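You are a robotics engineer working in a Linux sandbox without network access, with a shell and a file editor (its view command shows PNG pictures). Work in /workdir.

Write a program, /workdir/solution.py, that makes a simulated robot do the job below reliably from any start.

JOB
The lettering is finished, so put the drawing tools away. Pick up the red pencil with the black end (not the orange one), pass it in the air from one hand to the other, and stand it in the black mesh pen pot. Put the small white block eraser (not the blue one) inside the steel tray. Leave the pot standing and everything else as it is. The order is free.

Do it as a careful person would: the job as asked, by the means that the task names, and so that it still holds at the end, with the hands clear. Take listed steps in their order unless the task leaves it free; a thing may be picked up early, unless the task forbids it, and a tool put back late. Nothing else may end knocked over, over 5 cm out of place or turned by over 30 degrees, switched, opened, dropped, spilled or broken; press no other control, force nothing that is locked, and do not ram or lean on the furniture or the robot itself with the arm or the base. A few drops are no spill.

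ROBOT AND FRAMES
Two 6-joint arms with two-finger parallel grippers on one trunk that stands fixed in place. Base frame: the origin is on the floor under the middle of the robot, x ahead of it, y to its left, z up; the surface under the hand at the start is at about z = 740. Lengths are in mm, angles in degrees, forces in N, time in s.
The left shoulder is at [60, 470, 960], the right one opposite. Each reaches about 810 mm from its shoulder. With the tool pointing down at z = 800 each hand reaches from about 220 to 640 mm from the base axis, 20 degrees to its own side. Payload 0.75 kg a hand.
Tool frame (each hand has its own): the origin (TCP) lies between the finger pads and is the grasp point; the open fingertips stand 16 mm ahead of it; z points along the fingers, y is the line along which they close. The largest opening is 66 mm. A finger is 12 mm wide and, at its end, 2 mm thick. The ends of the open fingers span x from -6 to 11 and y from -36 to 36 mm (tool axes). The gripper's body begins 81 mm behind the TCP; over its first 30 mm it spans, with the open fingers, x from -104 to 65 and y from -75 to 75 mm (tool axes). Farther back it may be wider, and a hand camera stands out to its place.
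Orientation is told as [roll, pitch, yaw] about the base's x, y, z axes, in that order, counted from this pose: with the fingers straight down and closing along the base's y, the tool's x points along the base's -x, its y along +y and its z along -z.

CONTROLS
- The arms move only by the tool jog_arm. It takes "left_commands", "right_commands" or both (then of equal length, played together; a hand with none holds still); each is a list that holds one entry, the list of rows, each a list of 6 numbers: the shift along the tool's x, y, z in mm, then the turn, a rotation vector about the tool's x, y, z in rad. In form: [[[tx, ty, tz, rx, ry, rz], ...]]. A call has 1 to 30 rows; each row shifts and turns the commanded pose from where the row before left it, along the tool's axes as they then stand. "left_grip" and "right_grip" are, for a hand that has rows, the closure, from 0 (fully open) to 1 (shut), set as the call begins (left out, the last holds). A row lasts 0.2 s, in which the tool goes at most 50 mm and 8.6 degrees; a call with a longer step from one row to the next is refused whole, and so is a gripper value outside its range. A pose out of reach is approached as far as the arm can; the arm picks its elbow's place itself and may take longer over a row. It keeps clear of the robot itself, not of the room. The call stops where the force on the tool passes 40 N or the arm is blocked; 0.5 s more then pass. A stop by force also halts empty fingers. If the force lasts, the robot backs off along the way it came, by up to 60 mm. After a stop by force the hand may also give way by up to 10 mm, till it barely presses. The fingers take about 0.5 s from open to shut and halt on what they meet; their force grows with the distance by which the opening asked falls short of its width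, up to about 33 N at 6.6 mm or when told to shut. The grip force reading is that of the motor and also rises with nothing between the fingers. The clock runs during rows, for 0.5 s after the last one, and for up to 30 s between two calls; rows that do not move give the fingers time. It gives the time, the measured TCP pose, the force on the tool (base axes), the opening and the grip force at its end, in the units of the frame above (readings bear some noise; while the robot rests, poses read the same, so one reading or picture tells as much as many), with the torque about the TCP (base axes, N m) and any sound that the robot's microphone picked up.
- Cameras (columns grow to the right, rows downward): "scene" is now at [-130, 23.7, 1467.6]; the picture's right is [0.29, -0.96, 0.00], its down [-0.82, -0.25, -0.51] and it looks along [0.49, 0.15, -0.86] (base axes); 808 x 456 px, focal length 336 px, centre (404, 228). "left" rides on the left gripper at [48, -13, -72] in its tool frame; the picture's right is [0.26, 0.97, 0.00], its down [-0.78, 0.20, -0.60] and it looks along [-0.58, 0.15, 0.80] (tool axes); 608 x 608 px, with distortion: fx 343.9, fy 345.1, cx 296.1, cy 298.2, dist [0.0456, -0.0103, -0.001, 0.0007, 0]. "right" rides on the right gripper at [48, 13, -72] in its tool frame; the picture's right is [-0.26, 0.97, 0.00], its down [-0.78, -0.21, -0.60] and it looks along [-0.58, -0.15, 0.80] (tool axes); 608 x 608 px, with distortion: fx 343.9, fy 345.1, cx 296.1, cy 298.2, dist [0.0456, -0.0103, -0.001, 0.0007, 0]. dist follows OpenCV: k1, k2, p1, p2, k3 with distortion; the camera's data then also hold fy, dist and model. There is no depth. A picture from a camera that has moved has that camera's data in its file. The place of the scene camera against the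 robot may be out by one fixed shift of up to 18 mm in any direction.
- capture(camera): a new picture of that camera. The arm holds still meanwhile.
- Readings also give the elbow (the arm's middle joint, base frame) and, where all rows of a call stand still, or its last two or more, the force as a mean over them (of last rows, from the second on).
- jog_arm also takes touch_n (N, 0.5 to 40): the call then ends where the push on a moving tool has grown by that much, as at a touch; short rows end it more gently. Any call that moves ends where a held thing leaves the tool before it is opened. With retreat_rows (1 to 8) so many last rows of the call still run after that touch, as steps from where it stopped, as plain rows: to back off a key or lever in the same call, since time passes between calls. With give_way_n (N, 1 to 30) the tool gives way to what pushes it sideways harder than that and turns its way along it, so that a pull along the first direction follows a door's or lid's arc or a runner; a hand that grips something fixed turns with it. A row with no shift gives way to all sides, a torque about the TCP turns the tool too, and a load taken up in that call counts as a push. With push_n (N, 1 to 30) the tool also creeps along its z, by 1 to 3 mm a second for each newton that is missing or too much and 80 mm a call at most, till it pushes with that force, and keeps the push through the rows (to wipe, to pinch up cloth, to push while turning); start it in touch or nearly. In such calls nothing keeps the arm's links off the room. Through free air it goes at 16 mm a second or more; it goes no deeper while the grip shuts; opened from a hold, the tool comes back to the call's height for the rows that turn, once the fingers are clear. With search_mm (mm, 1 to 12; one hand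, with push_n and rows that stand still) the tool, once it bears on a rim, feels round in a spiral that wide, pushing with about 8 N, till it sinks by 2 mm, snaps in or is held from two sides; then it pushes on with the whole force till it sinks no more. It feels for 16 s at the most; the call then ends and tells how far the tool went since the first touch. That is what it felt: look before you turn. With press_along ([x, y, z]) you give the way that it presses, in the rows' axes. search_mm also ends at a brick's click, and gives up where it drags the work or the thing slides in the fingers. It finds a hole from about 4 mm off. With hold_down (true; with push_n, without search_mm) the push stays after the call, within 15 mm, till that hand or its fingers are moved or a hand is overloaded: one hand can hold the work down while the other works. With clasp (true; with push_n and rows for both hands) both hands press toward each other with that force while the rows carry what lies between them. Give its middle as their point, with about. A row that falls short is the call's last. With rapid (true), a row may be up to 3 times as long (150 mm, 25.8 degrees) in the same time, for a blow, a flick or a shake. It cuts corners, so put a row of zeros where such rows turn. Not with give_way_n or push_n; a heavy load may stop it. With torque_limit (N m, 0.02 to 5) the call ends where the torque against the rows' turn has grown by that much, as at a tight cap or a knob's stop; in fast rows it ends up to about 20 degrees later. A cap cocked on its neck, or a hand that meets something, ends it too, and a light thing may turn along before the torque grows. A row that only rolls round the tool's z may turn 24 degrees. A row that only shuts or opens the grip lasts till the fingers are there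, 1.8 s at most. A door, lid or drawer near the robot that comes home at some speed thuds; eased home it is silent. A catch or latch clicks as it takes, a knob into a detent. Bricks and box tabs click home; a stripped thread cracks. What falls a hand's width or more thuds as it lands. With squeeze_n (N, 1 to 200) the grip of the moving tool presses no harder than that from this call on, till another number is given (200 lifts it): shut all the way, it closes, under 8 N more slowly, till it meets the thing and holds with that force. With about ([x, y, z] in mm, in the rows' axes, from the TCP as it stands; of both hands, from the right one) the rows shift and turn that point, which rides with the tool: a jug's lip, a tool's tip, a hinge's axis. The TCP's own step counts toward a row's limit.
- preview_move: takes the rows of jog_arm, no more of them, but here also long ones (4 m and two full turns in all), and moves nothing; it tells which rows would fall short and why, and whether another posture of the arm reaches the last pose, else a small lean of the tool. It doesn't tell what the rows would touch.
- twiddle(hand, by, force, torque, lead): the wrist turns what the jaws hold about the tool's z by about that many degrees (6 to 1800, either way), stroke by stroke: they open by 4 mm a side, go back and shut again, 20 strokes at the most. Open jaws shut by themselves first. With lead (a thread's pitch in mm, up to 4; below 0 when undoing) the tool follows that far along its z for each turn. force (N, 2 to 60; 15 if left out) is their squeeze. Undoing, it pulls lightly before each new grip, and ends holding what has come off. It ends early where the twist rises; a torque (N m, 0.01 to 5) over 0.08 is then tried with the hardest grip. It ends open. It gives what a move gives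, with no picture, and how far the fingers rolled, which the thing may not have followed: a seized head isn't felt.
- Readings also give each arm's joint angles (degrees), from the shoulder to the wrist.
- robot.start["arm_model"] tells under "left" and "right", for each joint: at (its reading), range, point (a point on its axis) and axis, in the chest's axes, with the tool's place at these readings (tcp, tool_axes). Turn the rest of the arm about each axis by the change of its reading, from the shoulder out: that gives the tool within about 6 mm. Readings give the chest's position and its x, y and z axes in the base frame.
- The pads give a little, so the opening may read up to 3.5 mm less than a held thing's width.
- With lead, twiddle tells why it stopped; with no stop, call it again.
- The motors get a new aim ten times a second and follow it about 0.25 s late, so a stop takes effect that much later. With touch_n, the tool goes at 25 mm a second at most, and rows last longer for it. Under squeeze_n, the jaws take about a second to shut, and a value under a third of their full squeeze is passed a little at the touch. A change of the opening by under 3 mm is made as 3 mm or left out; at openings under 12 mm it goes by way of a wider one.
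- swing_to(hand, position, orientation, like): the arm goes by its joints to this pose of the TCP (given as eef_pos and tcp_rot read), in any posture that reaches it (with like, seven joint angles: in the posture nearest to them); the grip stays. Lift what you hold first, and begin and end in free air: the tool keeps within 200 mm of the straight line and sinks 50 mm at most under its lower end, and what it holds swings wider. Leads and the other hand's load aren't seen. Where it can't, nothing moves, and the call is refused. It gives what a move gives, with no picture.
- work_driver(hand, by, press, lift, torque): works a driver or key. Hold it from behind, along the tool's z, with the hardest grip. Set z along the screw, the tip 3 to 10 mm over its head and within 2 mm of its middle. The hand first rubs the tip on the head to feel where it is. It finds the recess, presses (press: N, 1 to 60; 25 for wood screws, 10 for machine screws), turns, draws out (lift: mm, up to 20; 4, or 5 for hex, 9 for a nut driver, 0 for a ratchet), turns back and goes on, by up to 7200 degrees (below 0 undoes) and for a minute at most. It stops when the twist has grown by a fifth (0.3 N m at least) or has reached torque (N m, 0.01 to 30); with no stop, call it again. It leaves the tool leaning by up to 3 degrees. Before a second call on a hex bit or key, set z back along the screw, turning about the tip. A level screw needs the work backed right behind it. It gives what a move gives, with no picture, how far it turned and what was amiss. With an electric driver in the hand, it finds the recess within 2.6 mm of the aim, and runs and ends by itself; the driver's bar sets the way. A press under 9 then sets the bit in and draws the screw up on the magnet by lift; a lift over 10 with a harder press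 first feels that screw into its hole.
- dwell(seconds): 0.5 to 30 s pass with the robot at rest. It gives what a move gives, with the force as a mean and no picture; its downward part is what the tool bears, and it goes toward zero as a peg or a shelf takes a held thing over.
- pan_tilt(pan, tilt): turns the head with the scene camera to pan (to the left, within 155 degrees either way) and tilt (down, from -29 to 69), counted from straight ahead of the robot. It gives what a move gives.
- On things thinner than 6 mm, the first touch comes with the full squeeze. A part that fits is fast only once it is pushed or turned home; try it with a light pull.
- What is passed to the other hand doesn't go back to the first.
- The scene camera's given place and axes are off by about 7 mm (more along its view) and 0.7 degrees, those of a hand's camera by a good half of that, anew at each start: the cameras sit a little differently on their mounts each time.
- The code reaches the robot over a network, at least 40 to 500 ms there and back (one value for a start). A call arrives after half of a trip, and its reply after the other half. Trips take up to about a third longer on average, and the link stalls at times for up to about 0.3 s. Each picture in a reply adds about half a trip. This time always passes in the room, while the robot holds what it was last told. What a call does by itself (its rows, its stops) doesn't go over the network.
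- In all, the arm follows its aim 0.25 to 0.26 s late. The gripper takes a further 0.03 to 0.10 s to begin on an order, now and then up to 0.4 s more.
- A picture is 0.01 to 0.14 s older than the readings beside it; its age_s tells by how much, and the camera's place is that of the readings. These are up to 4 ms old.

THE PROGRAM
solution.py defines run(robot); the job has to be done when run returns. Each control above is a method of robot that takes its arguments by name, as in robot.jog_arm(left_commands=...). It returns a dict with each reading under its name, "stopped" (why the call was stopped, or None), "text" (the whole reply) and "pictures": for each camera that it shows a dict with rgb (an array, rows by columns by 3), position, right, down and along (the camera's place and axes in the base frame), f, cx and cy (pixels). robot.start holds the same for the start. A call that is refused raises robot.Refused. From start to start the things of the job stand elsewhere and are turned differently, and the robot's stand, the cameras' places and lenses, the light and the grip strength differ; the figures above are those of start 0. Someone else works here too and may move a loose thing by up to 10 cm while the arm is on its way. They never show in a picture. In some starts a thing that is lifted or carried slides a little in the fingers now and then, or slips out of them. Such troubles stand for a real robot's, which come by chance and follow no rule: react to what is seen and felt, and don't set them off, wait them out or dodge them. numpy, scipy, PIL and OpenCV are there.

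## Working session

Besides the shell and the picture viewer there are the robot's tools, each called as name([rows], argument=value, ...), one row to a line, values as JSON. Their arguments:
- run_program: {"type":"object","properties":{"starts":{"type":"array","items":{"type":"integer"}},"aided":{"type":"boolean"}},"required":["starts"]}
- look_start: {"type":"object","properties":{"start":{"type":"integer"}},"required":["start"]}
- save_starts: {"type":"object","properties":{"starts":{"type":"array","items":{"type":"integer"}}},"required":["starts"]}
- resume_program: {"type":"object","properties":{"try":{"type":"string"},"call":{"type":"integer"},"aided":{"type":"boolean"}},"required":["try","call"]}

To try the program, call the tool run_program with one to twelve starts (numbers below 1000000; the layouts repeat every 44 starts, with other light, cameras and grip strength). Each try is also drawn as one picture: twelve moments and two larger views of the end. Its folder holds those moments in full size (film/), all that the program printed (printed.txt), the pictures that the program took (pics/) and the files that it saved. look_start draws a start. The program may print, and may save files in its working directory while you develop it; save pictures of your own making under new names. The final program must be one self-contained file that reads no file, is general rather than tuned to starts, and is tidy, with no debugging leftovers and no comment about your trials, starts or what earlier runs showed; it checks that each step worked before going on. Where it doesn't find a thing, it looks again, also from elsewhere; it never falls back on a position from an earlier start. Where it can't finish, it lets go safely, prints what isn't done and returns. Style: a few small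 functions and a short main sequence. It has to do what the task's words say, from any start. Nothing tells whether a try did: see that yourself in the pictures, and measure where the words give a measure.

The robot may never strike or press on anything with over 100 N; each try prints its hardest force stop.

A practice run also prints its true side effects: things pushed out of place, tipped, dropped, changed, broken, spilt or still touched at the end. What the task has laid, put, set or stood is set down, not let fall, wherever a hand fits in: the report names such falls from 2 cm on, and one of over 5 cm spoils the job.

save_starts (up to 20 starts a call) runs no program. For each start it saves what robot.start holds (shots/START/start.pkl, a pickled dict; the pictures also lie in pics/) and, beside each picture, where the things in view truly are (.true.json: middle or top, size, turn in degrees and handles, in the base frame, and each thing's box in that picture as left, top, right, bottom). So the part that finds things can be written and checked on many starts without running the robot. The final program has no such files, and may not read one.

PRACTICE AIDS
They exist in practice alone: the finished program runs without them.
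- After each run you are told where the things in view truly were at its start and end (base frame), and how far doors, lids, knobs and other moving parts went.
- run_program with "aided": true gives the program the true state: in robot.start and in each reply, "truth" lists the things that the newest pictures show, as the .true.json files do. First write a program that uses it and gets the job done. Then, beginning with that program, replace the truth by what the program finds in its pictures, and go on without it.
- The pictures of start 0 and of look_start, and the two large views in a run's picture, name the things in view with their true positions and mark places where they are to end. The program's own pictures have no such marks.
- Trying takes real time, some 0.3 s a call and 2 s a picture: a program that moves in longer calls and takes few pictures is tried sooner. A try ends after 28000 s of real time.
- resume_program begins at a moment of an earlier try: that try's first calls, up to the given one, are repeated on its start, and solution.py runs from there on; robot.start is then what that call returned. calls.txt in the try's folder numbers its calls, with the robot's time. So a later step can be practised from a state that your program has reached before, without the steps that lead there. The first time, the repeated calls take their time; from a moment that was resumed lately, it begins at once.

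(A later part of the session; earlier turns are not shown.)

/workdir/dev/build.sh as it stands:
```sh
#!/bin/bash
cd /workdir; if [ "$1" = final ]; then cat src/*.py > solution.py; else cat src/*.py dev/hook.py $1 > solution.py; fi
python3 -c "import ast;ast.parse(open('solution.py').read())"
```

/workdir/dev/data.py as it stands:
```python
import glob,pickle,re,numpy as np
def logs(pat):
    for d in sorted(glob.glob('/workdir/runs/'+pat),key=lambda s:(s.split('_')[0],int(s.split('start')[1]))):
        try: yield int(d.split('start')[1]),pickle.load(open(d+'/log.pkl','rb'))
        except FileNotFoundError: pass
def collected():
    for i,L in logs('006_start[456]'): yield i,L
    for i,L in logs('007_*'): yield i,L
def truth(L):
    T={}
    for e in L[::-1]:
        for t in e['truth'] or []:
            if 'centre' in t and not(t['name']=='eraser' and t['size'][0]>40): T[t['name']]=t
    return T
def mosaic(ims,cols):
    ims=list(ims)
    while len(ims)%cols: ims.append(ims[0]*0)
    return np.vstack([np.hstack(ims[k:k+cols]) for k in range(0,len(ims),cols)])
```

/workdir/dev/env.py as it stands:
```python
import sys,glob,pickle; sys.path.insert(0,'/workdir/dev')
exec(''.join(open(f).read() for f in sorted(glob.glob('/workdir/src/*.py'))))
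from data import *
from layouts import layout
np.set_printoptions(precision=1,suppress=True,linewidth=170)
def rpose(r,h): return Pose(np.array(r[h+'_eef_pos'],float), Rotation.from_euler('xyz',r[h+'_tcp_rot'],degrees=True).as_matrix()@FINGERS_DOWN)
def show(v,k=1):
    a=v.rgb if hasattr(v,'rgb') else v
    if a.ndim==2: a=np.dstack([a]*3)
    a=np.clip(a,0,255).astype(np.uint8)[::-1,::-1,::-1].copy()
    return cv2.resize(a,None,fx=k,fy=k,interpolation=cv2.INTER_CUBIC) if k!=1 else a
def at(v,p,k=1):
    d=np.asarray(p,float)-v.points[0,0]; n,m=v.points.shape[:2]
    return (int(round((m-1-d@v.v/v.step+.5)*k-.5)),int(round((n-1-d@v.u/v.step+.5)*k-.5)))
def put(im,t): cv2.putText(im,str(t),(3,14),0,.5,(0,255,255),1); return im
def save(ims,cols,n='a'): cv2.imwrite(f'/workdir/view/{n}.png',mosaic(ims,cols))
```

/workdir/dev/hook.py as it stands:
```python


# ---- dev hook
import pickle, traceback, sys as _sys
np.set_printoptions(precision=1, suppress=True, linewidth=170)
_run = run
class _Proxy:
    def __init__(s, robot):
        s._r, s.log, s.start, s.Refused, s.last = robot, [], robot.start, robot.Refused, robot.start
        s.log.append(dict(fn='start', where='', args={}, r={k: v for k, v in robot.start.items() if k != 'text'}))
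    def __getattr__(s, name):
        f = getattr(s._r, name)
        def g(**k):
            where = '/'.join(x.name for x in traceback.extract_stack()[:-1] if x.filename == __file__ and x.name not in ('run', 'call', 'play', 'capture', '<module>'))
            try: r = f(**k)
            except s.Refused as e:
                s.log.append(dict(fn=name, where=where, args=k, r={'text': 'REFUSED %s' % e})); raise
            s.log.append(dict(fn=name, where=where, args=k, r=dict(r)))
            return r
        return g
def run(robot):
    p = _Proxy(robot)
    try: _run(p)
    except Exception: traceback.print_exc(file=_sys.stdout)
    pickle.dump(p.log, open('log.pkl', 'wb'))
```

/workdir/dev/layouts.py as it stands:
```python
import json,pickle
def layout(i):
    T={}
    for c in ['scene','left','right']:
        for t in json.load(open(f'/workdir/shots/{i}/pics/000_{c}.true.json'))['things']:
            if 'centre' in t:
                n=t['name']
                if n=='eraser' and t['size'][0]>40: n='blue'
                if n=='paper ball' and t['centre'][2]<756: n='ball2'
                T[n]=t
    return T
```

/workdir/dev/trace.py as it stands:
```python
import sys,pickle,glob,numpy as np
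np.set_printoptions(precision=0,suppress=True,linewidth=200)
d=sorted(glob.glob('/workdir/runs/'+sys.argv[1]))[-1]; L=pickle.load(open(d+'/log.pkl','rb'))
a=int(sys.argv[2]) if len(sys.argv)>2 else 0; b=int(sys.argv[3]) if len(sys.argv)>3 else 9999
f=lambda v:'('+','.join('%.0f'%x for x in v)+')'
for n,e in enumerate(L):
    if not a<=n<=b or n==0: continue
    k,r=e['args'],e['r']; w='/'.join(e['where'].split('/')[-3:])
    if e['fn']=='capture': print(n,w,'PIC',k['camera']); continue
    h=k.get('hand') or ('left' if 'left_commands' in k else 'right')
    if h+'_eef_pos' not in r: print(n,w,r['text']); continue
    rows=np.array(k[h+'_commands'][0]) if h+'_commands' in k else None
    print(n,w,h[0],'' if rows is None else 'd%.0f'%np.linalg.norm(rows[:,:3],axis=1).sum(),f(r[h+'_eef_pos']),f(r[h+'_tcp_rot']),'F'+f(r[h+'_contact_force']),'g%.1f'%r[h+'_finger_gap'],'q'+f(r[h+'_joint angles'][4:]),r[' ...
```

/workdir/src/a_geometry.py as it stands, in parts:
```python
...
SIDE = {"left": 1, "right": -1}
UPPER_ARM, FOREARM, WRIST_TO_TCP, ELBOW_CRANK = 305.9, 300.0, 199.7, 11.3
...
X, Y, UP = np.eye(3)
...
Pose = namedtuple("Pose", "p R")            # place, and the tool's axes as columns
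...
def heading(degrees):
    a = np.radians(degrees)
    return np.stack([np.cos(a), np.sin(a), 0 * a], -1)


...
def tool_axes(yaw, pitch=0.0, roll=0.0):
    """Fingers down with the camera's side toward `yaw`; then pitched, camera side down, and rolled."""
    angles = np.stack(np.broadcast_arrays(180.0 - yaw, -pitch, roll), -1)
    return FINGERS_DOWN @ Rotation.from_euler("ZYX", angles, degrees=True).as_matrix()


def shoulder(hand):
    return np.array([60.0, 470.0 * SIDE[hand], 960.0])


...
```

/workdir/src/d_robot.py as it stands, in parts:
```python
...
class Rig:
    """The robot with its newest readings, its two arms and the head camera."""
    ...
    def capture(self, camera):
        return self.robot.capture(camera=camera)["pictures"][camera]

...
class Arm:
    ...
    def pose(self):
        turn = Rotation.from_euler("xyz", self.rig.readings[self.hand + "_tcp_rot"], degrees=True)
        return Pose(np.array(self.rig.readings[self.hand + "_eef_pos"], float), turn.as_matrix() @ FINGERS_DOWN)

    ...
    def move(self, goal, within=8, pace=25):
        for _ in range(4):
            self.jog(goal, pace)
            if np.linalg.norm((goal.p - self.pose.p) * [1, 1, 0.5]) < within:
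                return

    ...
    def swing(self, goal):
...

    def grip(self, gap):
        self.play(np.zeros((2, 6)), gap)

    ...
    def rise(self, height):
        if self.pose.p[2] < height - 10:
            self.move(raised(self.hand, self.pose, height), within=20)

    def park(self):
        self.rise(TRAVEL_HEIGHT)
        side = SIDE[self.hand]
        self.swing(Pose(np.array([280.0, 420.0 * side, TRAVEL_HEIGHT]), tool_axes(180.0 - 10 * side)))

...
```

```bash
cd /workdir && python3 dev/trace.py 008_start4; python3 -c "
import pickle
L=pickle.load(open('runs/008_start4/log.pkl','rb'))
for e in L:
    if 'push_n' in e['args']: print(e['r']['text'][:420].replace('\n',' | '),[k for k in e['r'] if 'left' not in k and 'right' not in k]); break
print([e['args'] for e in L if 'REFUSED' in e['r'].get('text','')])"
```

```text
1  r  (333,-121,993) (-0,0,0) F(0,1,1) g66.0 q(0,84,52) 
2 survey/park/swing r  (280,-418,986) (0,2,10) F(12,4,4) g66.0 q(0,77,3) 
3 rise/move/jog l d30 (372,250,978) (1,2,-0) F(0,-0,-9) g66.0 q(-0,78,35) 
4 survey/park/swing l  (281,419,986) (0,1,-10) F(11,-4,4) g66.0 q(0,77,3) 
5 survey/__init__/head_picture PIC scene
6 put_eraser_away/look_over/swing l  (416,174,945) (-0,1,-40) F(-14,12,-4) g66.0 q(0,78,0) 
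7 put_eraser_away/look_over/look PIC left
8 put_eraser_away/pick_up/grip l d0 (416,173,945) (-0,1,-40) F(-11,9,-2) g48.0 q(0,78,-0) 
9 pick_up/move/jog l d123 (500,95,904) (0,-11,-42) F(-16,15,-0) g48.0 q(0,70,-2) 
10 pick_up/move/jog l d83 (507,88,827) (0,-13,-42) F(4,-3,6) g48.0 q(0,58,-2) 
11 pick_up/move/jog l d10 (500,94,812) (-0,-11,-42) F(9,-7,3) g48.0 q(0,57,-2) 
12 put_eraser_away/pick_up/look PIC left
13 pick_up/move/jog l d29 (504,93,791) (0,-13,-42) F(1,-0,5) g48.0 q(0,53,-2) 
14 put_eraser_away/pick_up/look PIC left
15 pick_up/move/jog l d12 (505,98,781) (0,-13,-42) F(4,-4,5) g48.0 q(0,51,-3) 
16 put_eraser_away/pick_up/press_down l d0 (505,98,757) (0,-13,-42) F(-1,1,8) g47.9 q(0,48,-2) 
17 put_eraser_away/pick_up/grip l d0 (507,102,757) (0,-12,-42) F(-3,4,7) g17.3 q(0,49,-3) 
18 rise/move/jog l d234 (487,115,960) (-0,-10,-42) F(0,1,-7) g17.3 q(1,78,-2) 
19 set_down/move/jog l d202 (328,235,938) (0,-1,-41) F(12,-9,0) g17.3 q(-0,66,0) 
20 set_down/move/jog l d148 (332,231,805) (0,-2,-41) F(2,-2,7) g17.3 q(0,41,0) 
21 set_down/move/jog l d17 (328,236,790) (0,0,-41) F(2,-3,6) g17.3 q(0,40,-0) 
22 put_eraser_away/set_down/press_down l d0 (328,237,767) (0,0,-41) F(1,-2,7) g17.3 q(-0,36,-0) 
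23 put_eraser_away/set_down/grip l d0 (327,238,766) (0,0,-41) F(-4,1,5) g37.3 q(-0,36,-0) 
24 rise/move/jog l d224 (326,240,974) (-0,3,-41) F(2,0,-9) g37.3 q(0,76,-0) 
25 put_eraser_away/set_down/grip l d0 (326,240,975) (0,2,-41) F(2,-1,-9) g66.0 q(0,76,-0) 
26 survey/park/swing r  (279,-420,986) (-0,1,10) F(2,1,-1) g66.0 q(0,77,3) 
27 rise/move/jog l d15 (326,239,990) (0,2,-41) F(2,1,-9) g66.0 q(0,79,-0) 
28 survey/park/swing l  (281,419,986) (0,1,-10) F(11,-3,4) g66.0 q(-0,77,3) 
29 survey/__init__/head_picture PIC scene
30 put_pencil_away/look_over/swing r  (443,-168,944) (-0,1,38) F(-15,-13,-4) g66.0 q(-0,81,0) 
31 put_pencil_away/look_over/look PIC right
32 put_pencil_away/pick_up/grip r d0 (443,-168,944) (-0,1,38) F(-10,-9,-1) g32.0 q(-0,81,-0) 
33 pick_up/move/jog r d112 (531,-120,903) (0,-15,16) F(-16,-15,-0) g32.0 q(-6,67,24) 
34 pick_up/move/jog r d83 (546,-109,821) (-0,-16,16) F(-16,-13,3) g32.0 q(-7,57,25) 
35 put_pencil_away/pick_up/look PIC right
36 pick_up/move/jog r d38 (544,-101,788) (0,-17,16) F(4,2,5) g32.0 q(-8,53,27) 
37 put_pencil_away/pick_up/look PIC right
38 pick_up/move/jog r d10 (539,-103,779) (0,-16,16) F(-5,-4,4) g32.0 q(-8,52,27) 
39 put_pencil_away/pick_up/press_down r d0 (538,-103,758) (0,-16,17) F(-10,-8,8) g31.7 q(-8,50,27) 
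40 put_pencil_away/pick_up/grip r d0 (537,-102,758) (0,-16,17) F(-10,-7,8) g6.8 q(-8,50,27) 
41 rise/move/jog r d235 (507,-127,962) (-1,-14,17) F(1,-0,-8) g6.8 q(-6,75,24) 
42 put_pencil_away/hand_over/swing REFUSED it found no way there; nothing moved
43 rise/move/jog r d29 (501,-133,991) (-1,-14,17) F(0,2,-8) g6.8 q(-6,79,23) 
44 survey/park/swing r  (281,-420,985) (-0,1,10) F(11,4,3) g6.8 q(-0,77,3) 
45 survey/park/swing l  (279,420,985) (0,1,-10) F(4,-1,-1) g66.0 q(-0,77,3) 
46 survey/__init__/head_picture PIC scene
time: 28.1 | left_eef_pos: [505.0, 98.2, 757.4] | left_tcp_rot: [0.1, -12.7, -42.0] | left_contact_force: [-1.4, 1.2, 7.5] | left_mean force: [0.11, -0.97, 7.91] | left_torque: [0.16, -0.32, 0.08] | left_finger_gap: 47.9 | left_grip_force: 0.1 | left_joint angles: [39.8, 52.1, 0.0, 66.8, 0.5, 48.5, -2.5] | left_elbow: [270.2, 295.1, 1096.9] | right_eef_pos: [278.9, -419.9, 985.0] | right_tcp_rot: [-0.1, 1.3, 10.0] | right_contact_force: [5. ['stopped', 'text', 'time', 'chest position', 'chest axes', 'head pan, tilt', 'truth', 'pictures']
[{'hand': 'right', 'position': [430.0, 100.0, 965.0], 'orientation': [np.float64(-179.99999999999963), np.float64(-89.5), -90.00000000000037], 'like': [45.0238068713531, 48.43373895124694, 0.0, 71.76983084809082, -62.7894645619842, -52.63049685479939, 50.23092421901694]}]
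```

```bash
cd /workdir && cat > dev/x1.py <<'E'
def _run(robot):
    robot.start['pictures']={h:robot.capture(camera=h)['pictures'][h] for h in SIDE}
    rig=Rig(robot)
    def t(arm,pose,tag):
        try:
            arm.swing(pose); print(tag,'ok',arm.pose.p,rig.readings[arm.hand+'_joint angles'],rig.readings['time']); return True
        except Setback as e: print(tag,e)
    r,l=rig.right,rig.left
    r.rise(990)
    for y,z,pitch in((100,965,90.5),(20,965,90.5),(20,1000,90.5),(20,1000,80)):
        if t(r,Pose(np.array([430.,y,z]),tool_axes(-90.,pitch)),(y,z,pitch)): break
    r.park()
    for y,z,pitch in((100,965,90.5),(20,965,90.5),(20,1000,90.5),(20,1000,80)):
        if t(r,Pose(np.array([430.,y,z]),tool_axes(-90.,pitch)),('park',y,z,pitch)): break
    r.park()
    for y in(60,140,220):
        t(l,Pose(np.array([430.,y,1040]),tool_axes(90.,90.)),('left',y)); l.park()
    t(l,Pose(np.array([430.,180,1040]),tool_axes(128.,90.)),('left radial',y))
    l.move(Pose(np.array([430.,60,1040]),tool_axes(90.,90.))); print(l.pose.p,rig.readings['left_joint angles'])
    l.park()
E
dev/build.sh dev/x1.py
```

```text
(no output)
```

resume_program(try="008_start4", call=41)

```text
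start 4: the program ran to its end; ended at 86 s after 7 calls; force stops 0; side effects: pencil is still touched; picture: runs/009_start4/film.png
truly, at the start (base frame, mm): HB pencil middle [561.0, -96.0, 744.0], turned -162.0 degrees; pen pot top [361.0, -57.0, 744.0], turned -9.0 degrees; eraser middle [503.0, 95.0, 745.0], turned -43.0 degrees; steel tray top [360.0, 253.0, 744.0], turned -166.0 degrees; pot sharpener middle [426.0, 267.0, 760.0], turned -135.0 degrees; steel tray middle [360.0, 253.0, 753.0], turned -166.0 degrees; pen pot middle [361.0, -57.0, 789.0], turned -9.0 degrees; ruler middle [505.0, 315.0, 764.0], turned -112.0 degrees; paper ball middle [403.0, -332.0, 757.0]; sponge middle [304.0, -417.0, 756.0]; practice sheet middle [487.0, -459.0, 740.0], its own corners [[509.0, -332.0, 740.0], [361.0, -481.0, 740.0], [465.0, -585.0, 740.0], [614.0, -437.0, 740.0]], 100% lying open
truly, at the end (base frame, mm): HB pencil middle [434.0, 40.0, 985.0], turned -91.0 degrees; eraser middle [325.0, 239.0, 749.0], turned -38.0 degrees; steel tray top [360.0, 253.0, 744.0], turned -166.0 degrees; pen pot middle [361.0, -57.0, 789.0], turned -9.0 degrees; steel tray middle [360.0, 253.0, 753.0], turned -166.0 degrees; pot sharpener middle [426.0, 267.0, 760.0], turned -135.0 degrees; ruler middle [505.0, 315.0, 764.0], turned -112.0 degrees; paper ball middle [403.0, -332.0, 757.0]
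truly, parts that move: shavings drawer slides from 0 (shut) to 46 (open) mm: 0 at the start, 0 to 0 on the way, 0 at the end; sharpener crank turns from 0 (shut) to 360 (open) degrees: 0 at the start, 0 to 0 on the way, 0 at the end
(100, 965, 90.5) swing_to was refused: it found no way there; nothing moved
(20, 965, 90.5) ok [429.3  21.6 960.9] [38.3, 40.1, 0.0, 89.3, -63.3, -61.3, 43.9] 83.8
Traceback (most recent call last):
  File "solution.py", line 718, in run
    try: _run(p)
         ~~~~^^^
  File "solution.py", line 732, in _run
    r.park()
    ~~~~~~^^
  File "solution.py", line 414, in park
    self.swing(Pose(np.array([280.0, 420.0 * side, TRAVEL_HEIGHT]), tool_axes(180.0 - 10 * side)))
    ~~~~~~~~~~^^^^^^^^^^^^^^^^^^^^^^^^^^^^^^^^^^^^^^^^^^^^^^^^^^^^^^^^^^^^^^^^^^^^^^^^^^^^^^^^^^^^
  File "solution.py", line 394, in swing
    self.rig.call("swing_to", hand=self.hand, position=goal.p.tolist(), orientation=[roll, pitch, float(yaw)],
    ~~~~~~~~~~~~~^^^^^^^^^^^^^^^^^^^^^^^^^^^^^^^^^^^^^^^^^^^^^^^^^^^^^^^^^^^^^^^^^^^^^^^^^^^^^^^^^^^^^^^^^^^^^
  File "solution.py", line 340, in call
    raise Setback(f"{control} was refused: {refusal}") from None
<run_path>.Setback: swing_to was refused: it found no way there; nothing moved
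```

```bash
cd /workdir && python3 - <<'E'
s=open('src/d_robot.py').read()
s=s.replace('''    def grip(self, gap):''','''    def travel(self, goal):
        """Go far through free air. Between fingers down and fingers level the wrist swings over on the spot."""
        was_down, down = (pose.R[2, 2] < -0.55 for pose in (self.pose, goal))
        if was_down != down:
            yaw = 180.0 - 30 * SIDE[self.hand]
            wrist = shoulder(self.hand) - 350 * heading(yaw) + 180 * UP
            before, after = (tool_axes(yaw, 0.0 if d else 95.0) for d in (was_down, down))
            self.travel(Pose(wrist + WRIST_TO_TCP * before[:, 2], before))
            self.swing(Pose(wrist + WRIST_TO_TCP * after[:, 2], after))
        if down:
            self.swing(goal)
        else:
            self.move(goal, pace=35)

    def grip(self, gap):''').replace("        self.swing(Pose(np.array([280.0","        self.travel(Pose(np.array([280.0")
open('src/d_robot.py','w').write(s)
s=open('src/f_steps.py').read()
s=s.replace(".swing(",".travel(")
open('src/f_steps.py','w').write(s)
E
dev/build.sh
```

```text
(no output)
```

run_program(starts=[4], aided=true)

```text
start 4: the program ran to its end; ended at 162 s after 89 calls; force stops 0; side effects: none; picture: runs/010_start4/film.png
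truly, at the start (base frame, mm): HB pencil middle [561.0, -96.0, 744.0], turned -162.0 degrees; pen pot top [361.0, -57.0, 744.0], turned -9.0 degrees; eraser middle [503.0, 95.0, 745.0], turned -43.0 degrees; steel tray top [360.0, 253.0, 744.0], turned -166.0 degrees; pot sharpener middle [426.0, 267.0, 760.0], turned -135.0 degrees; steel tray middle [360.0, 253.0, 753.0], turned -166.0 degrees; pen pot middle [361.0, -57.0, 789.0], turned -9.0 degrees; ruler middle [505.0, 315.0, 764.0], turned -112.0 degrees; paper ball middle [403.0, -332.0, 757.0]; sponge middle [304.0, -417.0, 756.0]; practice sheet middle [487.0, -459.0, 740.0], its own corners [[509.0, -332.0, 740.0], [361.0, -481.0, 740.0], [465.0, -585.0, 740.0], [614.0, -437.0, 740.0]], 100% lying open
truly, at the end (base frame, mm): HB pencil middle [357.0, -43.0, 817.0], turned -97.0 degrees; eraser middle [321.0, 236.0, 749.0], turned -38.0 degrees; steel tray top [360.0, 253.0, 744.0], turned -166.0 degrees; sponge middle [304.0, -417.0, 756.0]; paper ball middle [276.0, -516.0, 755.0]; paper ball middle [403.0, -332.0, 757.0]; steel tray middle [360.0, 253.0, 753.0], turned -166.0 degrees; pot sharpener middle [426.0, 267.0, 760.0], turned -135.0 degrees; practice sheet middle [487.0, -459.0, 740.0], its own corners [[509.0, -332.0, 740.0], [361.0, -481.0, 740.0], [465.0, -585.0, 740.0], [614.0, -437.0, 740.0]], 100% lying open; ruler middle [505.0, 315.0, 764.0], turned -112.0 degrees; shavings drawer middle [379.0, -675.0, 763.0], slid to 0.0 (shut 0.0, open 46.0); sharpener crank middle [337.0, -724.0, 801.0], turned to 0.0 degrees (shut 0.0, open 360.0); pen pot middle [362.0, -60.0, 789.0], turned -9.0 degrees; 2B pencil middle [622.0, -509.0, 744.0], turned -131.0 degrees
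truly, parts that move: shavings drawer slides from 0 (shut) to 46 (open) mm: 0 at the start, 0 to 0 on the way, 0 at the end; sharpener crank turns from 0 (shut) to 360 (open) degrees: 0 at the start, 0 to 0 on the way, 0 at the end
top kin [ 430.1  140.3 1062. ]
top tri [ 426.1  135.3 1050.8]
top near [ 426.4  135.3 1050.8]
miss [-8.5 -2.6  0. ] [350. -44. 740.]
miss [1.3 0.  0. ] [350. -44. 740.]
```

```bash
cd /workdir && python3 dev/trace.py 010_start4 42; cat > dev/pics.py <<'E'
exec(open('/workdir/dev/env.py').read())
d=sorted(glob.glob('/workdir/runs/'+sys.argv[1]))[-1]; L=pickle.load(open(d+'/log.pkl','rb'))
ims=[]
for n in map(int,sys.argv[2:]):
    e=L[n]; c=e['args']['camera']; im=e['r']['pictures'][c]['rgb'][:,:,::-1]
    im=cv2.resize(im[30:330,254:554] if c=='scene' else im,(456,456),interpolation=cv2.INTER_AREA if c!='scene' else cv2.INTER_CUBIC)
    ims.append(put(im,'%d %s'%(n,c)))
save(ims,min(len(ims),3))
E
```

```text
42 travel/travel/swing r  (362,-295,928) (-0,2,30) F(13,8,-0) g6.8 q(-0,67,0) 
43 hand_over/travel/swing r  (540,-193,1127) (-179,-89,-151) F(2,1,-9) g6.8 q(0,-27,-0) 
44 travel/move/jog r d353 (435,100,987) (-116,-87,-155) F(-15,-13,4) g6.8 q(-64,-52,50) 
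45 travel/move/jog r d23 (431,104,970) (-144,-89,-126) F(2,2,5) g6.8 q(-63,-52,50) 
46 travel/travel/swing l  (358,300,937) (-0,1,-30) F(-11,6,-0) g66.0 q(0,68,0) 
47 hand_over/travel/swing l  (536,196,1149) (-180,-86,150) F(-4,3,2) g66.0 q(0,-27,-0) 
48 travel/move/jog l d152 (430,257,1061) (140,-89,130) F(-13,-1,0) g66.0 q(-88,-89,53) 
49 hand_over/move/jog l d42 (410,228,1040) (-115,-89,24) F(14,-0,-6) g66.0 q(-85,-86,49) 
50 put_pencil_away/hand_over/look PIC left
51 hand_over/move/jog l d46 (448,224,1056) (134,-88,136) F(-14,1,1) g66.0 q(-85,-85,53) 
52 hand_over/move/jog l d12 (457,226,1047) (148,-89,122) F(-14,2,1) g66.0 q(-86,-85,53) 
53 put_pencil_away/hand_over/look PIC left
54 hand_over/move/jog l d61 (434,174,1027) (-83,-88,-7) F(15,-2,-6) g66.0 q(-81,-79,50) 
55 hand_over/move/jog l d16 (427,173,1042) (107,-90,164) F(16,-2,-5) g66.0 q(-80,-78,50) 
56 put_pencil_away/hand_over/look PIC left
57 hand_over/move/jog l d40 (419,137,1053) (131,-88,139) F(-12,6,1) g66.0 q(-77,-75,50) 
58 hand_over/move/jog l d14 (426,130,1042) (156,-89,114) F(-13,7,1) g66.0 q(-77,-74,50) 
59 put_pencil_away/hand_over/look PIC left
60 put_pencil_away/hand_over/head_picture PIC scene
61 put_pencil_away/hand_over/look PIC right
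62 put_pencil_away/hand_over/grip l d0 (428,130,1041) (115,-89,155) F(-8,3,2) g4.0 q(-76,-74,49) 
63 put_pencil_away/hand_over/look PIC left
64 put_pencil_away/hand_over/grip r d0 (428,105,964) (126,-89,-36) F(-2,-2,0) g50.0 q(-64,-53,52) 
65 shift/move/jog r d90 (430,14,945) (72,-88,18) F(14,13,-10) g50.0 q(-64,-63,44) 
66 put_pencil_away/hand_over/grip r d0 (430,13,944) (68,-88,22) F(-2,-2,-0) g66.0 q(-64,-63,44) 
67 rise/move/jog r d46 (428,13,992) (82,-88,9) F(11,10,-7) g66.0 q(-67,-61,50) 
68 travel/move/jog r d287 (532,-199,1157) (176,-85,-146) F(0,1,-11) g66.0 q(-0,-28,1) 
69 park/travel/swing r  (361,-297,936) (0,1,30) F(-11,-7,-2) g66.0 q(0,67,-0) 
70 park/travel/swing r  (283,-418,986) (0,1,11) F(11,4,1) g66.0 q(0,76,2) 
71 stand_in_pot/move/jog l d188 (362,-41,1007) (-1,-85,-79) F(-8,12,2) g3.9 q(-48,-43,36) 
72 put_pencil_away/stand_in_pot/head_picture PIC scene
73 shift/move/jog l d9 (357,-46,1008) (2,-85,-82) F(4,-2,2) g3.9 q(-46,-42,35) 
74 shift/move/jog l d4 (354,-45,1002) (-3,-84,-77) F(4,-6,1) g3.9 q(-46,-42,35) 
75 put_pencil_away/stand_in_pot/head_picture PIC scene
76 put_pencil_away/stand_in_pot/press_down l d0 (354,-45,929) (-0,-85,-80) F(0,-2,7) g3.9 q(-39,-51,24) 
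77 put_pencil_away/stand_in_pot/head_picture PIC scene
78 put_pencil_away/stand_in_pot/press_down l d0 (353,-44,885) (-4,-85,-76) F(-5,8,11) g3.9 q(-36,-56,20) 
79 put_pencil_away/stand_in_pot/head_picture PIC scene
80 put_pencil_away/stand_in_pot/grip l d0 (354,-44,881) (-2,-85,-77) F(-2,5,7) g29.8 q(-36,-56,20) 
81 shift/move/jog l d73 (340,22,885) (-9,-83,-71) F(8,-10,-10) g29.8 q(-40,-62,18) 
82 put_pencil_away/stand_in_pot/grip l d0 (340,23,886) (-8,-83,-72) F(8,-8,-10) g65.8 q(-40,-62,18) 
83 put_pencil_away/stand_in_pot/look PIC left
84 park/travel/swing r  (279,-420,985) (-0,1,10) F(4,-1,-1) g66.0 q(-0,77,3) 
85 rise/move/jog l d104 (335,27,989) (-10,-83,-70) F(4,-3,-10) g65.8 q(-48,-50,32) 
86 travel/move/jog l d311 (535,196,1157) (-173,-85,143) F(-1,1,-9) g65.8 q(-2,-27,2) 
87 park/travel/swing l  (364,295,940) (0,-0,-30) F(-1,2,3) g65.8 q(-0,67,0) 
88 park/travel/swing l  (283,419,985) (0,1,-10) F(11,-4,0) g65.8 q(0,76,3) 
89 survey/__init__/head_picture PIC scene
```

```bash
cd /workdir && python3 dev/pics.py 010_start4 50 56 59 60 61 63 75 79 89
```

```text
(no output)
```

View /workdir/view/a.png

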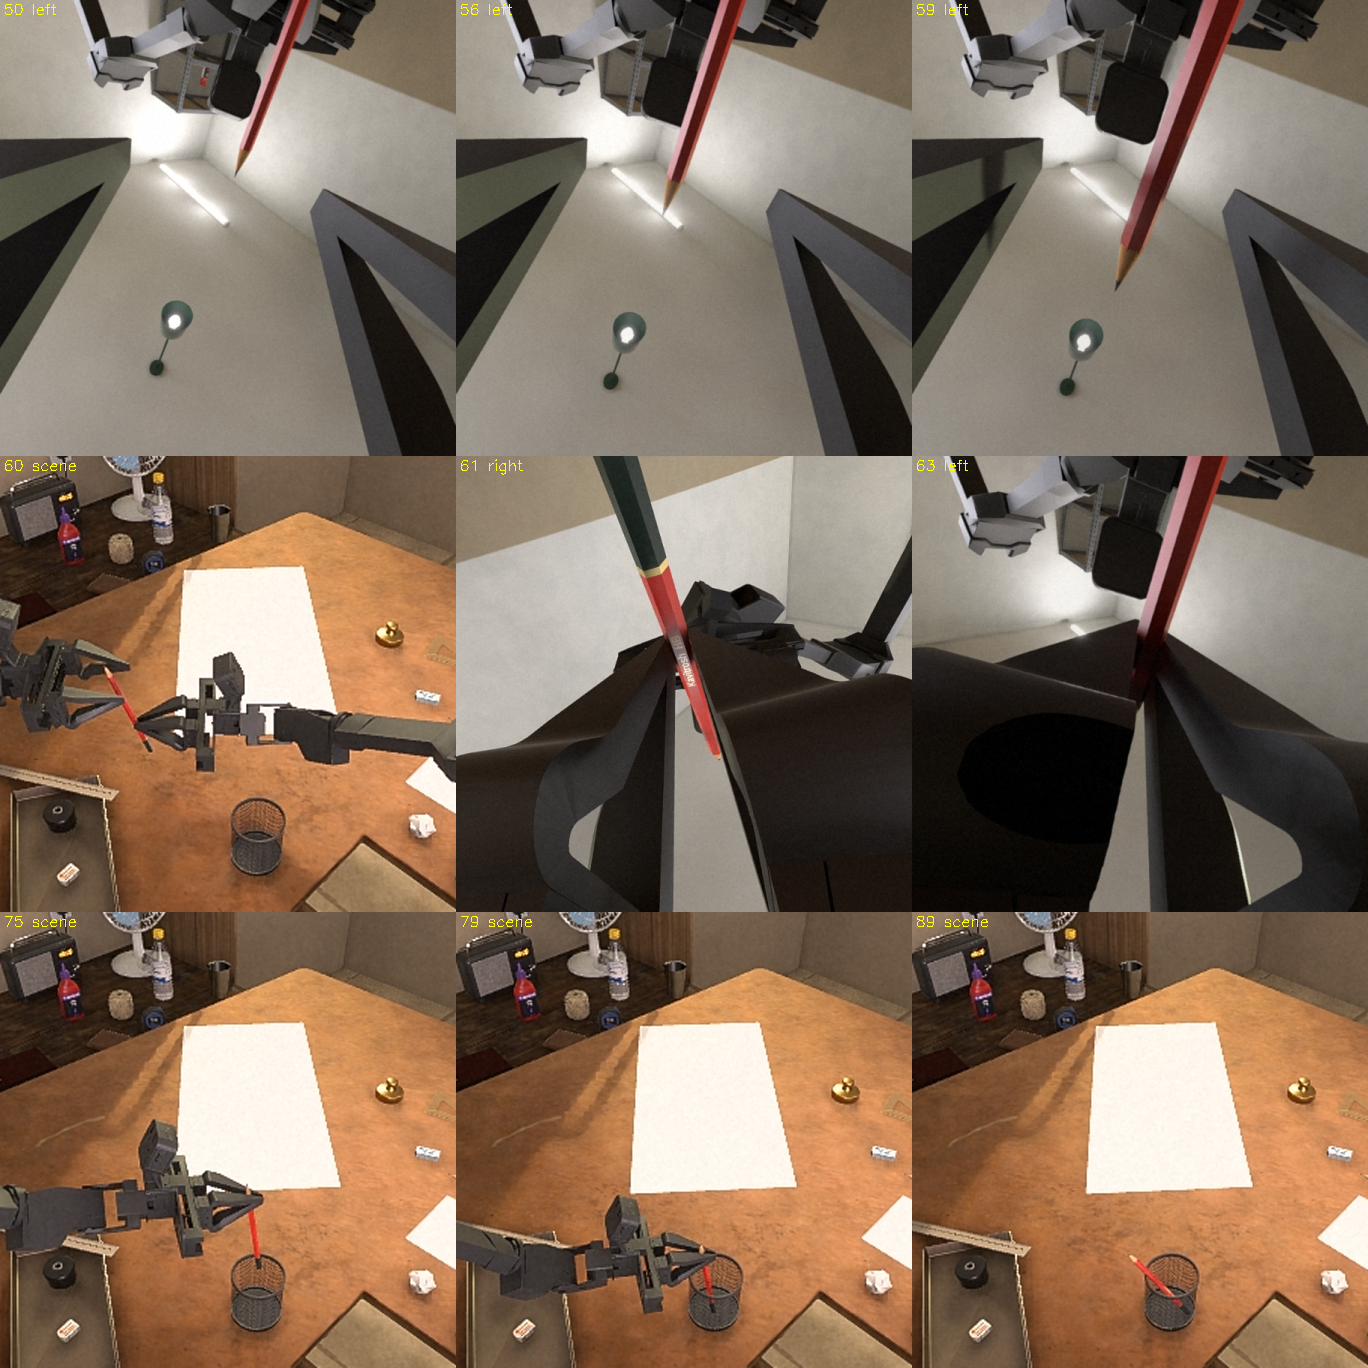

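```bash
cd /workdir && cat > dev/sum.py <<'E'
import sys,pickle,glob,numpy as np
sys.path.insert(0,'/workdir/dev')
from data import logs
from base import pose
np.set_printoptions(precision=0,suppress=True,linewidth=200)
def things(r):
    return {t['name']:np.array(t['centre']) for t in r.get('truth') or [] if 'centre' in t and not(t['name']=='eraser' and t['size'][0]>40) and t['name']!='paper ball'}
for i,L in logs(sys.argv[1]):
    T={};ev=[];last=None
    for n,e in enumerate(L):
        r=e['r']
        for k,c in things(r).items():
            if k in T and k not in('HB pencil','eraser') and np.linalg.norm(c-T[k])>2.5: ev.append('%d %s %s'%(n,k,c-T[k]))
            T[k]=c
        if r.get('stopped'): ev.append('%d STOP %s'%(n,r['stopped']))
        if 'REFUSED' in r.get('text',''): ev.append('%d REF'%n)
        if 'left_eef_pos' in r: last=r
        w=e['where'].split('/')
        if 'push_n' in e['args']:
            h='left' if 'left_commands' in e['args'] else 'right'; ev.append('%d z%.0f'%(n,r[h+'_eef_pos'][2]))
        for h in('left','right'):
            if e['args'].get(h+'_grip')==1: ev.append('g%.1f'%r[h+'_finger_gap'])
    print(i,'; '.join(ev))
E
```

```text
(no output)
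```

run_program(starts=[1,2,6,30,19,5], aided=true)

```text
start 1: the program ran to its end; ended at 149 s after 93 calls; force stops 0; side effects: pencil is still touched; picture: runs/011_start1/film.png
truly, at the start (base frame, mm): HB pencil middle [619.0, -277.0, 744.0], turned -34.0 degrees; pen pot top [460.0, -147.0, 744.0], turned 167.0 degrees; eraser middle [604.0, -64.0, 745.0], turned -32.0 degrees; steel tray top [395.0, 218.0, 744.0], turned -166.0 degrees; pen pot middle [460.0, -147.0, 789.0], turned 167.0 degrees; steel tray middle [395.0, 218.0, 753.0], turned -166.0 degrees; pot sharpener middle [462.0, 231.0, 760.0], turned -135.0 degrees; paper ball middle [438.0, -367.0, 757.0]; sponge middle [339.0, -453.0, 756.0]; ruler middle [540.0, 280.0, 764.0], turned -112.0 degrees
truly, at the end (base frame, mm): HB pencil middle [304.0, -419.0, 968.0], turned 12.0 degrees; pen pot top [460.0, -147.0, 744.0], turned 167.0 degrees; eraser middle [369.0, 222.0, 749.0], turned -33.0 degrees; steel tray top [395.0, 218.0, 744.0], turned -166.0 degrees; sponge middle [339.0, -453.0, 756.0]; paper ball middle [312.0, -551.0, 755.0]; paper ball middle [438.0, -367.0, 757.0]; steel tray middle [395.0, 218.0, 753.0], turned -166.0 degrees; pot sharpener middle [462.0, 232.0, 760.0], turned -135.0 degrees; practice sheet middle [523.0, -494.0, 740.0], its own corners [[544.0, -368.0, 740.0], [396.0, -516.0, 740.0], [501.0, -621.0, 740.0], [649.0, -472.0, 740.0]], 100% lying open; ruler middle [540.0, 280.0, 764.0], turned -112.0 degrees; shavings drawer middle [414.0, -710.0, 763.0], slid to 0.0 (shut 0.0, open 46.0); pen pot middle [460.0, -147.0, 789.0], turned 167.0 degrees; sharpener crank middle [372.0, -759.0, 801.0], turned to 0.0 degrees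 (shut 0.0, open 360.0)
truly, parts that move: shavings drawer slides from 0 (shut) to 46 (open) mm: 0 at the start, 0 to 0 on the way, 0 at the end; sharpener crank turns from 0 (shut) to 360 (open) degrees: 0 at the start, 0 to 0 on the way, 0 at the end
top kin [ 428.8   51.9 1042.2]
top tri [ 388.    65.6 1005.6]
top near [ 385.    65.5 1006.6]
the pencil is not in the left hand

start 2: the program ran to its end; ended at 11 s after 6 calls; force stops 0; side effects: none; picture: runs/011_start2/film.png
truly, at the start (base frame, mm): HB pencil middle [503.0, -291.0, 744.0], turned 140.0 degrees; pen pot top [470.0, -166.0, 744.0], turned 135.0 degrees; eraser middle [544.0, -115.0, 745.0], turned -25.0 degrees; steel tray top [395.0, 218.0, 744.0], turned -166.0 degrees; pen pot middle [470.0, -166.0, 789.0], turned 135.0 degrees; paper ball middle [438.0, -367.0, 757.0]; steel tray middle [395.0, 218.0, 753.0], turned -166.0 degrees; pot sharpener middle [462.0, 231.0, 760.0], turned -135.0 degrees; sponge middle [339.0, -453.0, 756.0]; ruler middle [540.0, 280.0, 764.0], turned -112.0 degrees; practice sheet middle [523.0, -494.0, 740.0], its own corners [[544.0, -368.0, 740.0], [396.0, -516.0, 740.0], [501.0, -621.0, 740.0], [649.0, -472.0, 740.0]], 100% lying open; paper ball middle [312.0, -551.0, 755.0]
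truly, at the end (base frame, mm): HB pencil middle [503.0, -291.0, 744.0], turned 140.0 degrees; pen pot top [470.0, -166.0, 744.0], turned 135.0 degrees; eraser middle [544.0, -115.0, 745.0], turned -25.0 degrees; steel tray top [395.0, 218.0, 744.0], turned -166.0 degrees; pen pot middle [470.0, -166.0, 789.0], turned 135.0 degrees; paper ball middle [438.0, -367.0, 757.0]; steel tray middle [395.0, 218.0, 753.0], turned -166.0 degrees; pot sharpener middle [462.0, 231.0, 760.0], turned -135.0 degrees; sponge middle [339.0, -453.0, 756.0]; ruler middle [540.0, 280.0, 764.0], turned -112.0 degrees; practice sheet middle [523.0, -494.0, 740.0], its own corners [[544.0, -368.0, 740.0], [396.0, -516.0, 740.0], [501.0, -621.0, 740.0], [649.0, -472.0, 740.0]], 100% lying open; paper ball middle [312.0, -551.0, 755.0]
truly, parts that move: shavings drawer slides from 0 (shut) to 46 (open) mm: 0 at the start, 0 to 0 on the way, 0 at the end; sharpener crank turns from 0 (shut) to 360 (open) degrees: 0 at the start, 0 to 0 on the way, 0 at the end
Traceback (most recent call last):
  File "solution.py", line 732, in run
    try: _run(p)
         ~~~~^^^
  File "solution.py", line 706, in run
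    job(rig)
    ~~~^^^^^
  File "solution.py", line 602, in put_eraser_away
    desk.error = at_height(eraser.p - rough.p, 0)
                           ^^^^^^^^
AttributeError: 'NoneType' object has no attribute 'p'

start 6: the program ran to its end; ended at 151 s after 85 calls; force stops 0; side effects: none; picture: runs/011_start6/film.png
truly, at the start (base frame, mm): HB pencil middle [578.0, -168.0, 744.0], turned -71.0 degrees; pen pot top [409.0, -43.0, 744.0], turned 104.0 degrees; eraser middle [495.0, -10.0, 745.0], turned 158.0 degrees; steel tray top [360.0, 253.0, 744.0], turned -166.0 degrees; pot sharpener middle [426.0, 267.0, 760.0], turned -135.0 degrees; steel tray middle [360.0, 253.0, 753.0], turned -166.0 degrees; ruler middle [505.0, 315.0, 764.0], turned -112.0 degrees; pen pot middle [409.0, -43.0, 789.0], turned 104.0 degrees; paper ball middle [403.0, -332.0, 757.0]; sponge middle [304.0, -417.0, 756.0]
truly, at the end (base frame, mm): HB pencil middle [404.0, -27.0, 816.0], turned -90.0 degrees; eraser middle [327.0, 244.0, 749.0], turned -136.0 degrees; steel tray top [360.0, 253.0, 744.0], turned -166.0 degrees; sponge middle [304.0, -417.0, 756.0]; paper ball middle [276.0, -516.0, 755.0]; paper ball middle [403.0, -332.0, 757.0]; steel tray middle [360.0, 253.0, 753.0], turned -166.0 degrees; pot sharpener middle [426.0, 267.0, 760.0], turned -135.0 degrees; practice sheet middle [487.0, -459.0, 740.0], its own corners [[509.0, -332.0, 740.0], [361.0, -481.0, 740.0], [465.0, -585.0, 740.0], [614.0, -437.0, 740.0]], 100% lying open; ruler middle [505.0, 315.0, 764.0], turned -112.0 degrees; shavings drawer middle [379.0, -675.0, 763.0], slid to 0.0 (shut 0.0, open 46.0); sharpener crank middle [337.0, -724.0, 801.0], turned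 to 0.0 degrees (shut 0.0, open 360.0); 2B pencil middle [622.0, -509.0, 744.0], turned -131.0 degrees; 4B pencil middle [649.0, -522.0, 744.0], turned -137.0 degrees
truly, parts that move: shavings drawer slides from 0 (shut) to 46 (open) mm: 0 at the start, 0 to 0 on the way, 0 at the end; sharpener crank turns from 0 (shut) to 360 (open) degrees: 0 at the start, 0 to 0 on the way, 0 at the end
top kin [ 428.6  135.2 1044.2]
top tri [403.2 141.8 997. ]
top near [402.  141.9 997.5]
miss [ -5.6 -16.5   0. ] [398. -64. 740.]
miss [ 0.2 -0.   0. ] [398. -64. 740.]

start 30: the program ran to its end; ended at 124 s after 67 calls; force stops 0; side effects: none; picture: runs/011_start30/film.png
truly, at the start (base frame, mm): HB pencil middle [565.0, -59.0, 744.0], turned 144.0 degrees; pen pot top [429.0, 83.0, 744.0], turned -148.0 degrees; eraser middle [462.0, 8.0, 745.0], turned -110.0 degrees; steel tray top [360.0, 324.0, 744.0], turned -166.0 degrees; pot sharpener middle [426.0, 338.0, 760.0], turned -135.0 degrees; ruler middle [505.0, 386.0, 764.0], turned -112.0 degrees; paper ball middle [403.0, -261.0, 757.0]; steel tray middle [360.0, 324.0, 753.0], turned -166.0 degrees; pen pot middle [429.0, 83.0, 789.0], turned -148.0 degrees; sponge middle [304.0, -346.0, 756.0]; practice sheet middle [487.0, -388.0, 740.0], its own corners [[509.0, -262.0, 740.0], [361.0, -410.0, 740.0], [465.0, -515.0, 740.0], [614.0, -366.0, 740.0]], 100% lying open; paper ball middle [276.0, -445.0, 755.0]; 2B pencil middle [622.0, -439.0, 744.0], turned -131.0 degrees
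truly, at the end (base frame, mm): HB pencil middle [570.0, -57.0, 744.0], turned 157.0 degrees; pen pot top [429.0, 83.0, 744.0], turned -148.0 degrees; eraser middle [334.0, 321.0, 749.0], turned -29.0 degrees; steel tray top [360.0, 324.0, 744.0], turned -166.0 degrees; paper ball middle [276.0, -445.0, 755.0]; sponge middle [304.0, -346.0, 756.0]; steel tray middle [360.0, 324.0, 753.0], turned -166.0 degrees; pot sharpener middle [426.0, 338.0, 760.0], turned -135.0 degrees; sharpener crank middle [337.0, -653.0, 801.0], turned to 0.0 degrees (shut 0.0, open 360.0); shavings drawer middle [379.0, -604.0, 763.0], slid to 0.0 (shut 0.0, open 46.0); paper ball middle [403.0, -261.0, 757.0]; ruler middle [505.0, 386.0, 764.0], turned -112.0 degrees; practice sheet middle [487.0, -388.0, 740.0], its own corners [[509.0, -262.0, 740.0], [361.0, -410.0, 740.0], [465.0, -515.0, 740.0], [614.0, -366.0, 740.0]], 100% lying open; glue stick middle [509.0, -700.0, 788.0], turned -135.0 degrees; 2B pencil middle [622.0, -439.0, 744.0], turned -131.0 degrees; pen pot middle [429.0, 83.0, 789.0], turned -148.0 degrees
truly, parts that move: sharpener crank turns from 0 (shut) to 360 (open) degrees: 0 at the start, 0 to 0 on the way, 0 at the end; shavings drawer slides from 0 (shut) to 46 (open) mm: 0 at the start, 0 to 0 on the way, 0 at the end
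the right arm was stopped (stopped in row 2 (right hand): the held thing left the tool; the commanded pose is now the measured one)

start 19: the program ran to its end; ended at 64 s after 45 calls; force stops 0; side effects: none; picture: runs/011_start19/film.png
truly, at the start (base frame, mm): HB pencil middle [623.0, -126.0, 744.0], turned 153.0 degrees; pen pot top [447.0, -71.0, 744.0], turned -17.0 degrees; eraser middle [610.0, 85.0, 745.0], turned -36.0 degrees; steel tray top [395.0, 288.0, 744.0], turned -166.0 degrees; sharpener crank middle [372.0, -688.0, 801.0], turned to 0.0 degrees (shut 0.0, open 360.0); shavings drawer middle [414.0, -639.0, 763.0], slid to 0.0 (shut 0.0, open 46.0); glue stick middle [544.0, -735.0, 788.0], turned -135.0 degrees; paper ball middle [312.0, -481.0, 755.0]; steel tray middle [395.0, 288.0, 753.0], turned -166.0 degrees; pot sharpener middle [462.0, 302.0, 760.0], turned -135.0 degrees; pen pot middle [447.0, -71.0, 789.0], turned -17.0 degrees; sponge middle [339.0, -382.0, 756.0]; ruler middle [540.0, 350.0, 764.0], turned -112.0 degrees; marker pen middle [654.0, -654.0, 749.0], turned -130.0 degrees; practice sheet middle [523.0, -424.0, 740.0], its own corners [[544.0, -297.0, 740.0], [396.0, -445.0, 740.0], [501.0, -550.0, 740.0], [649.0, -402.0, 740.0]], 100% lying open
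truly, at the end (base frame, mm): HB pencil middle [631.0, -115.0, 744.0], turned 161.0 degrees; eraser middle [363.0, 305.0, 749.0], turned -38.0 degrees; steel tray top [395.0, 288.0, 744.0], turned -166.0 degrees; sponge middle [339.0, -382.0, 756.0]; paper ball middle [312.0, -481.0, 755.0]; steel tray middle [395.0, 288.0, 753.0], turned -166.0 degrees; paper ball middle [438.0, -296.0, 757.0]; pot sharpener middle [462.0, 302.0, 760.0], turned -135.0 degrees; sharpener crank middle [372.0, -688.0, 801.0], turned to 0.0 degrees (shut 0.0, open 360.0); shavings drawer middle [414.0, -639.0, 763.0], slid to 0.0 (shut 0.0, open 46.0); practice sheet middle [523.0, -424.0, 740.0], its own corners [[544.0, -297.0, 740.0], [396.0, -445.0, 740.0], [501.0, -550.0, 740.0], [649.0, -402.0, 740.0]], 100% lying open; ruler middle [540.0, 350.0, 764.0], turned -112.0 degrees; pen pot middle [447.0, -71.0, 789.0], turned -17.0 degrees; 2B pencil middle [657.0, -474.0, 744.0], turned -131.0 degrees
truly, parts that move: sharpener crank turns from 0 (shut) to 360 (open) degrees: 0 at the start, 0 to 0 on the way, 0 at the end; shavings drawer slides from 0 (shut) to 46 (open) mm: 0 at the start, 0 to 0 on the way, 0 at the end
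the right arm was stopped (stopped in row 3 (right hand): the held thing left the tool; the commanded pose is now the measured one)

start 5: the program ran to its end; ended at 139 s after 90 calls; force stops 0; side effects: none; picture: runs/011_start5/film.png
truly, at the start (base frame, mm): HB pencil middle [630.0, -225.0, 744.0], turned 84.0 degrees; pen pot top [305.0, -51.0, 744.0], turned -6.0 degrees; eraser middle [493.0, -53.0, 745.0], turned 111.0 degrees; steel tray top [360.0, 253.0, 744.0], turned -166.0 degrees; pen pot middle [305.0, -51.0, 789.0], turned -6.0 degrees; paper ball middle [403.0, -332.0, 757.0]; steel tray middle [360.0, 253.0, 753.0], turned -166.0 degrees; pot sharpener middle [426.0, 267.0, 760.0], turned -135.0 degrees; sponge middle [304.0, -417.0, 756.0]; ruler middle [505.0, 315.0, 764.0], turned -112.0 degrees; practice sheet middle [487.0, -459.0, 740.0], its own corners [[509.0, -332.0, 740.0], [361.0, -481.0, 740.0], [465.0, -585.0, 740.0], [614.0, -437.0, 740.0]], 100% lying open; paper ball middle [277.0, -516.0, 755.0]
truly, at the end (base frame, mm): HB pencil middle [298.0, -41.0, 814.0], turned 110.0 degrees; pen pot top [306.0, -53.0, 744.0], turned -6.0 degrees; eraser middle [324.0, 248.0, 749.0], turned 160.0 degrees; steel tray top [360.0, 253.0, 744.0], turned -166.0 degrees; sponge middle [304.0, -417.0, 756.0]; paper ball middle [277.0, -516.0, 755.0]; paper ball middle [403.0, -332.0, 757.0]; steel tray middle [360.0, 253.0, 753.0], turned -166.0 degrees; pot sharpener middle [426.0, 267.0, 760.0], turned -135.0 degrees; practice sheet middle [487.0, -459.0, 740.0], its own corners [[509.0, -332.0, 740.0], [361.0, -481.0, 740.0], [465.0, -585.0, 740.0], [614.0, -437.0, 740.0]], 100% lying open; ruler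 middle [505.0, 315.0, 764.0], turned -112.0 degrees; shavings drawer middle [379.0, -675.0, 763.0], slid to 0.0 (shut 0.0, open 46.0); sharpener crank middle [337.0, -724.0, 801.0], turned to 0.0 degrees (shut 0.0, open 360.0); pen pot middle [306.0, -53.0, 789.0], turned -6.0 degrees; 2B pencil middle [622.0, -509.0, 744.0], turned -131.0 degrees
truly, parts that move: shavings drawer slides from 0 (shut) to 46 (open) mm: 0 at the start, 0 to 0 on the way, 0 at the end; sharpener crank turns from 0 (shut) to 360 (open) degrees: 0 at the start, 0 to 0 on the way, 0 at the end; clip jaw turns from 0 (shut) to 40 (open) degrees: -0 at the start, -0 to -0 on the way, -0 at the end
top kin [ 430.3   56.2 1059. ]
top tri [ 410.9   65.6 1077.3]
top near [ 410.6   64.9 1074.3]
miss [-3.5 10.2  0. ] [320. -38. 740.]
miss [-1.8  1.2  0. ] [320. -38. 740.]
```

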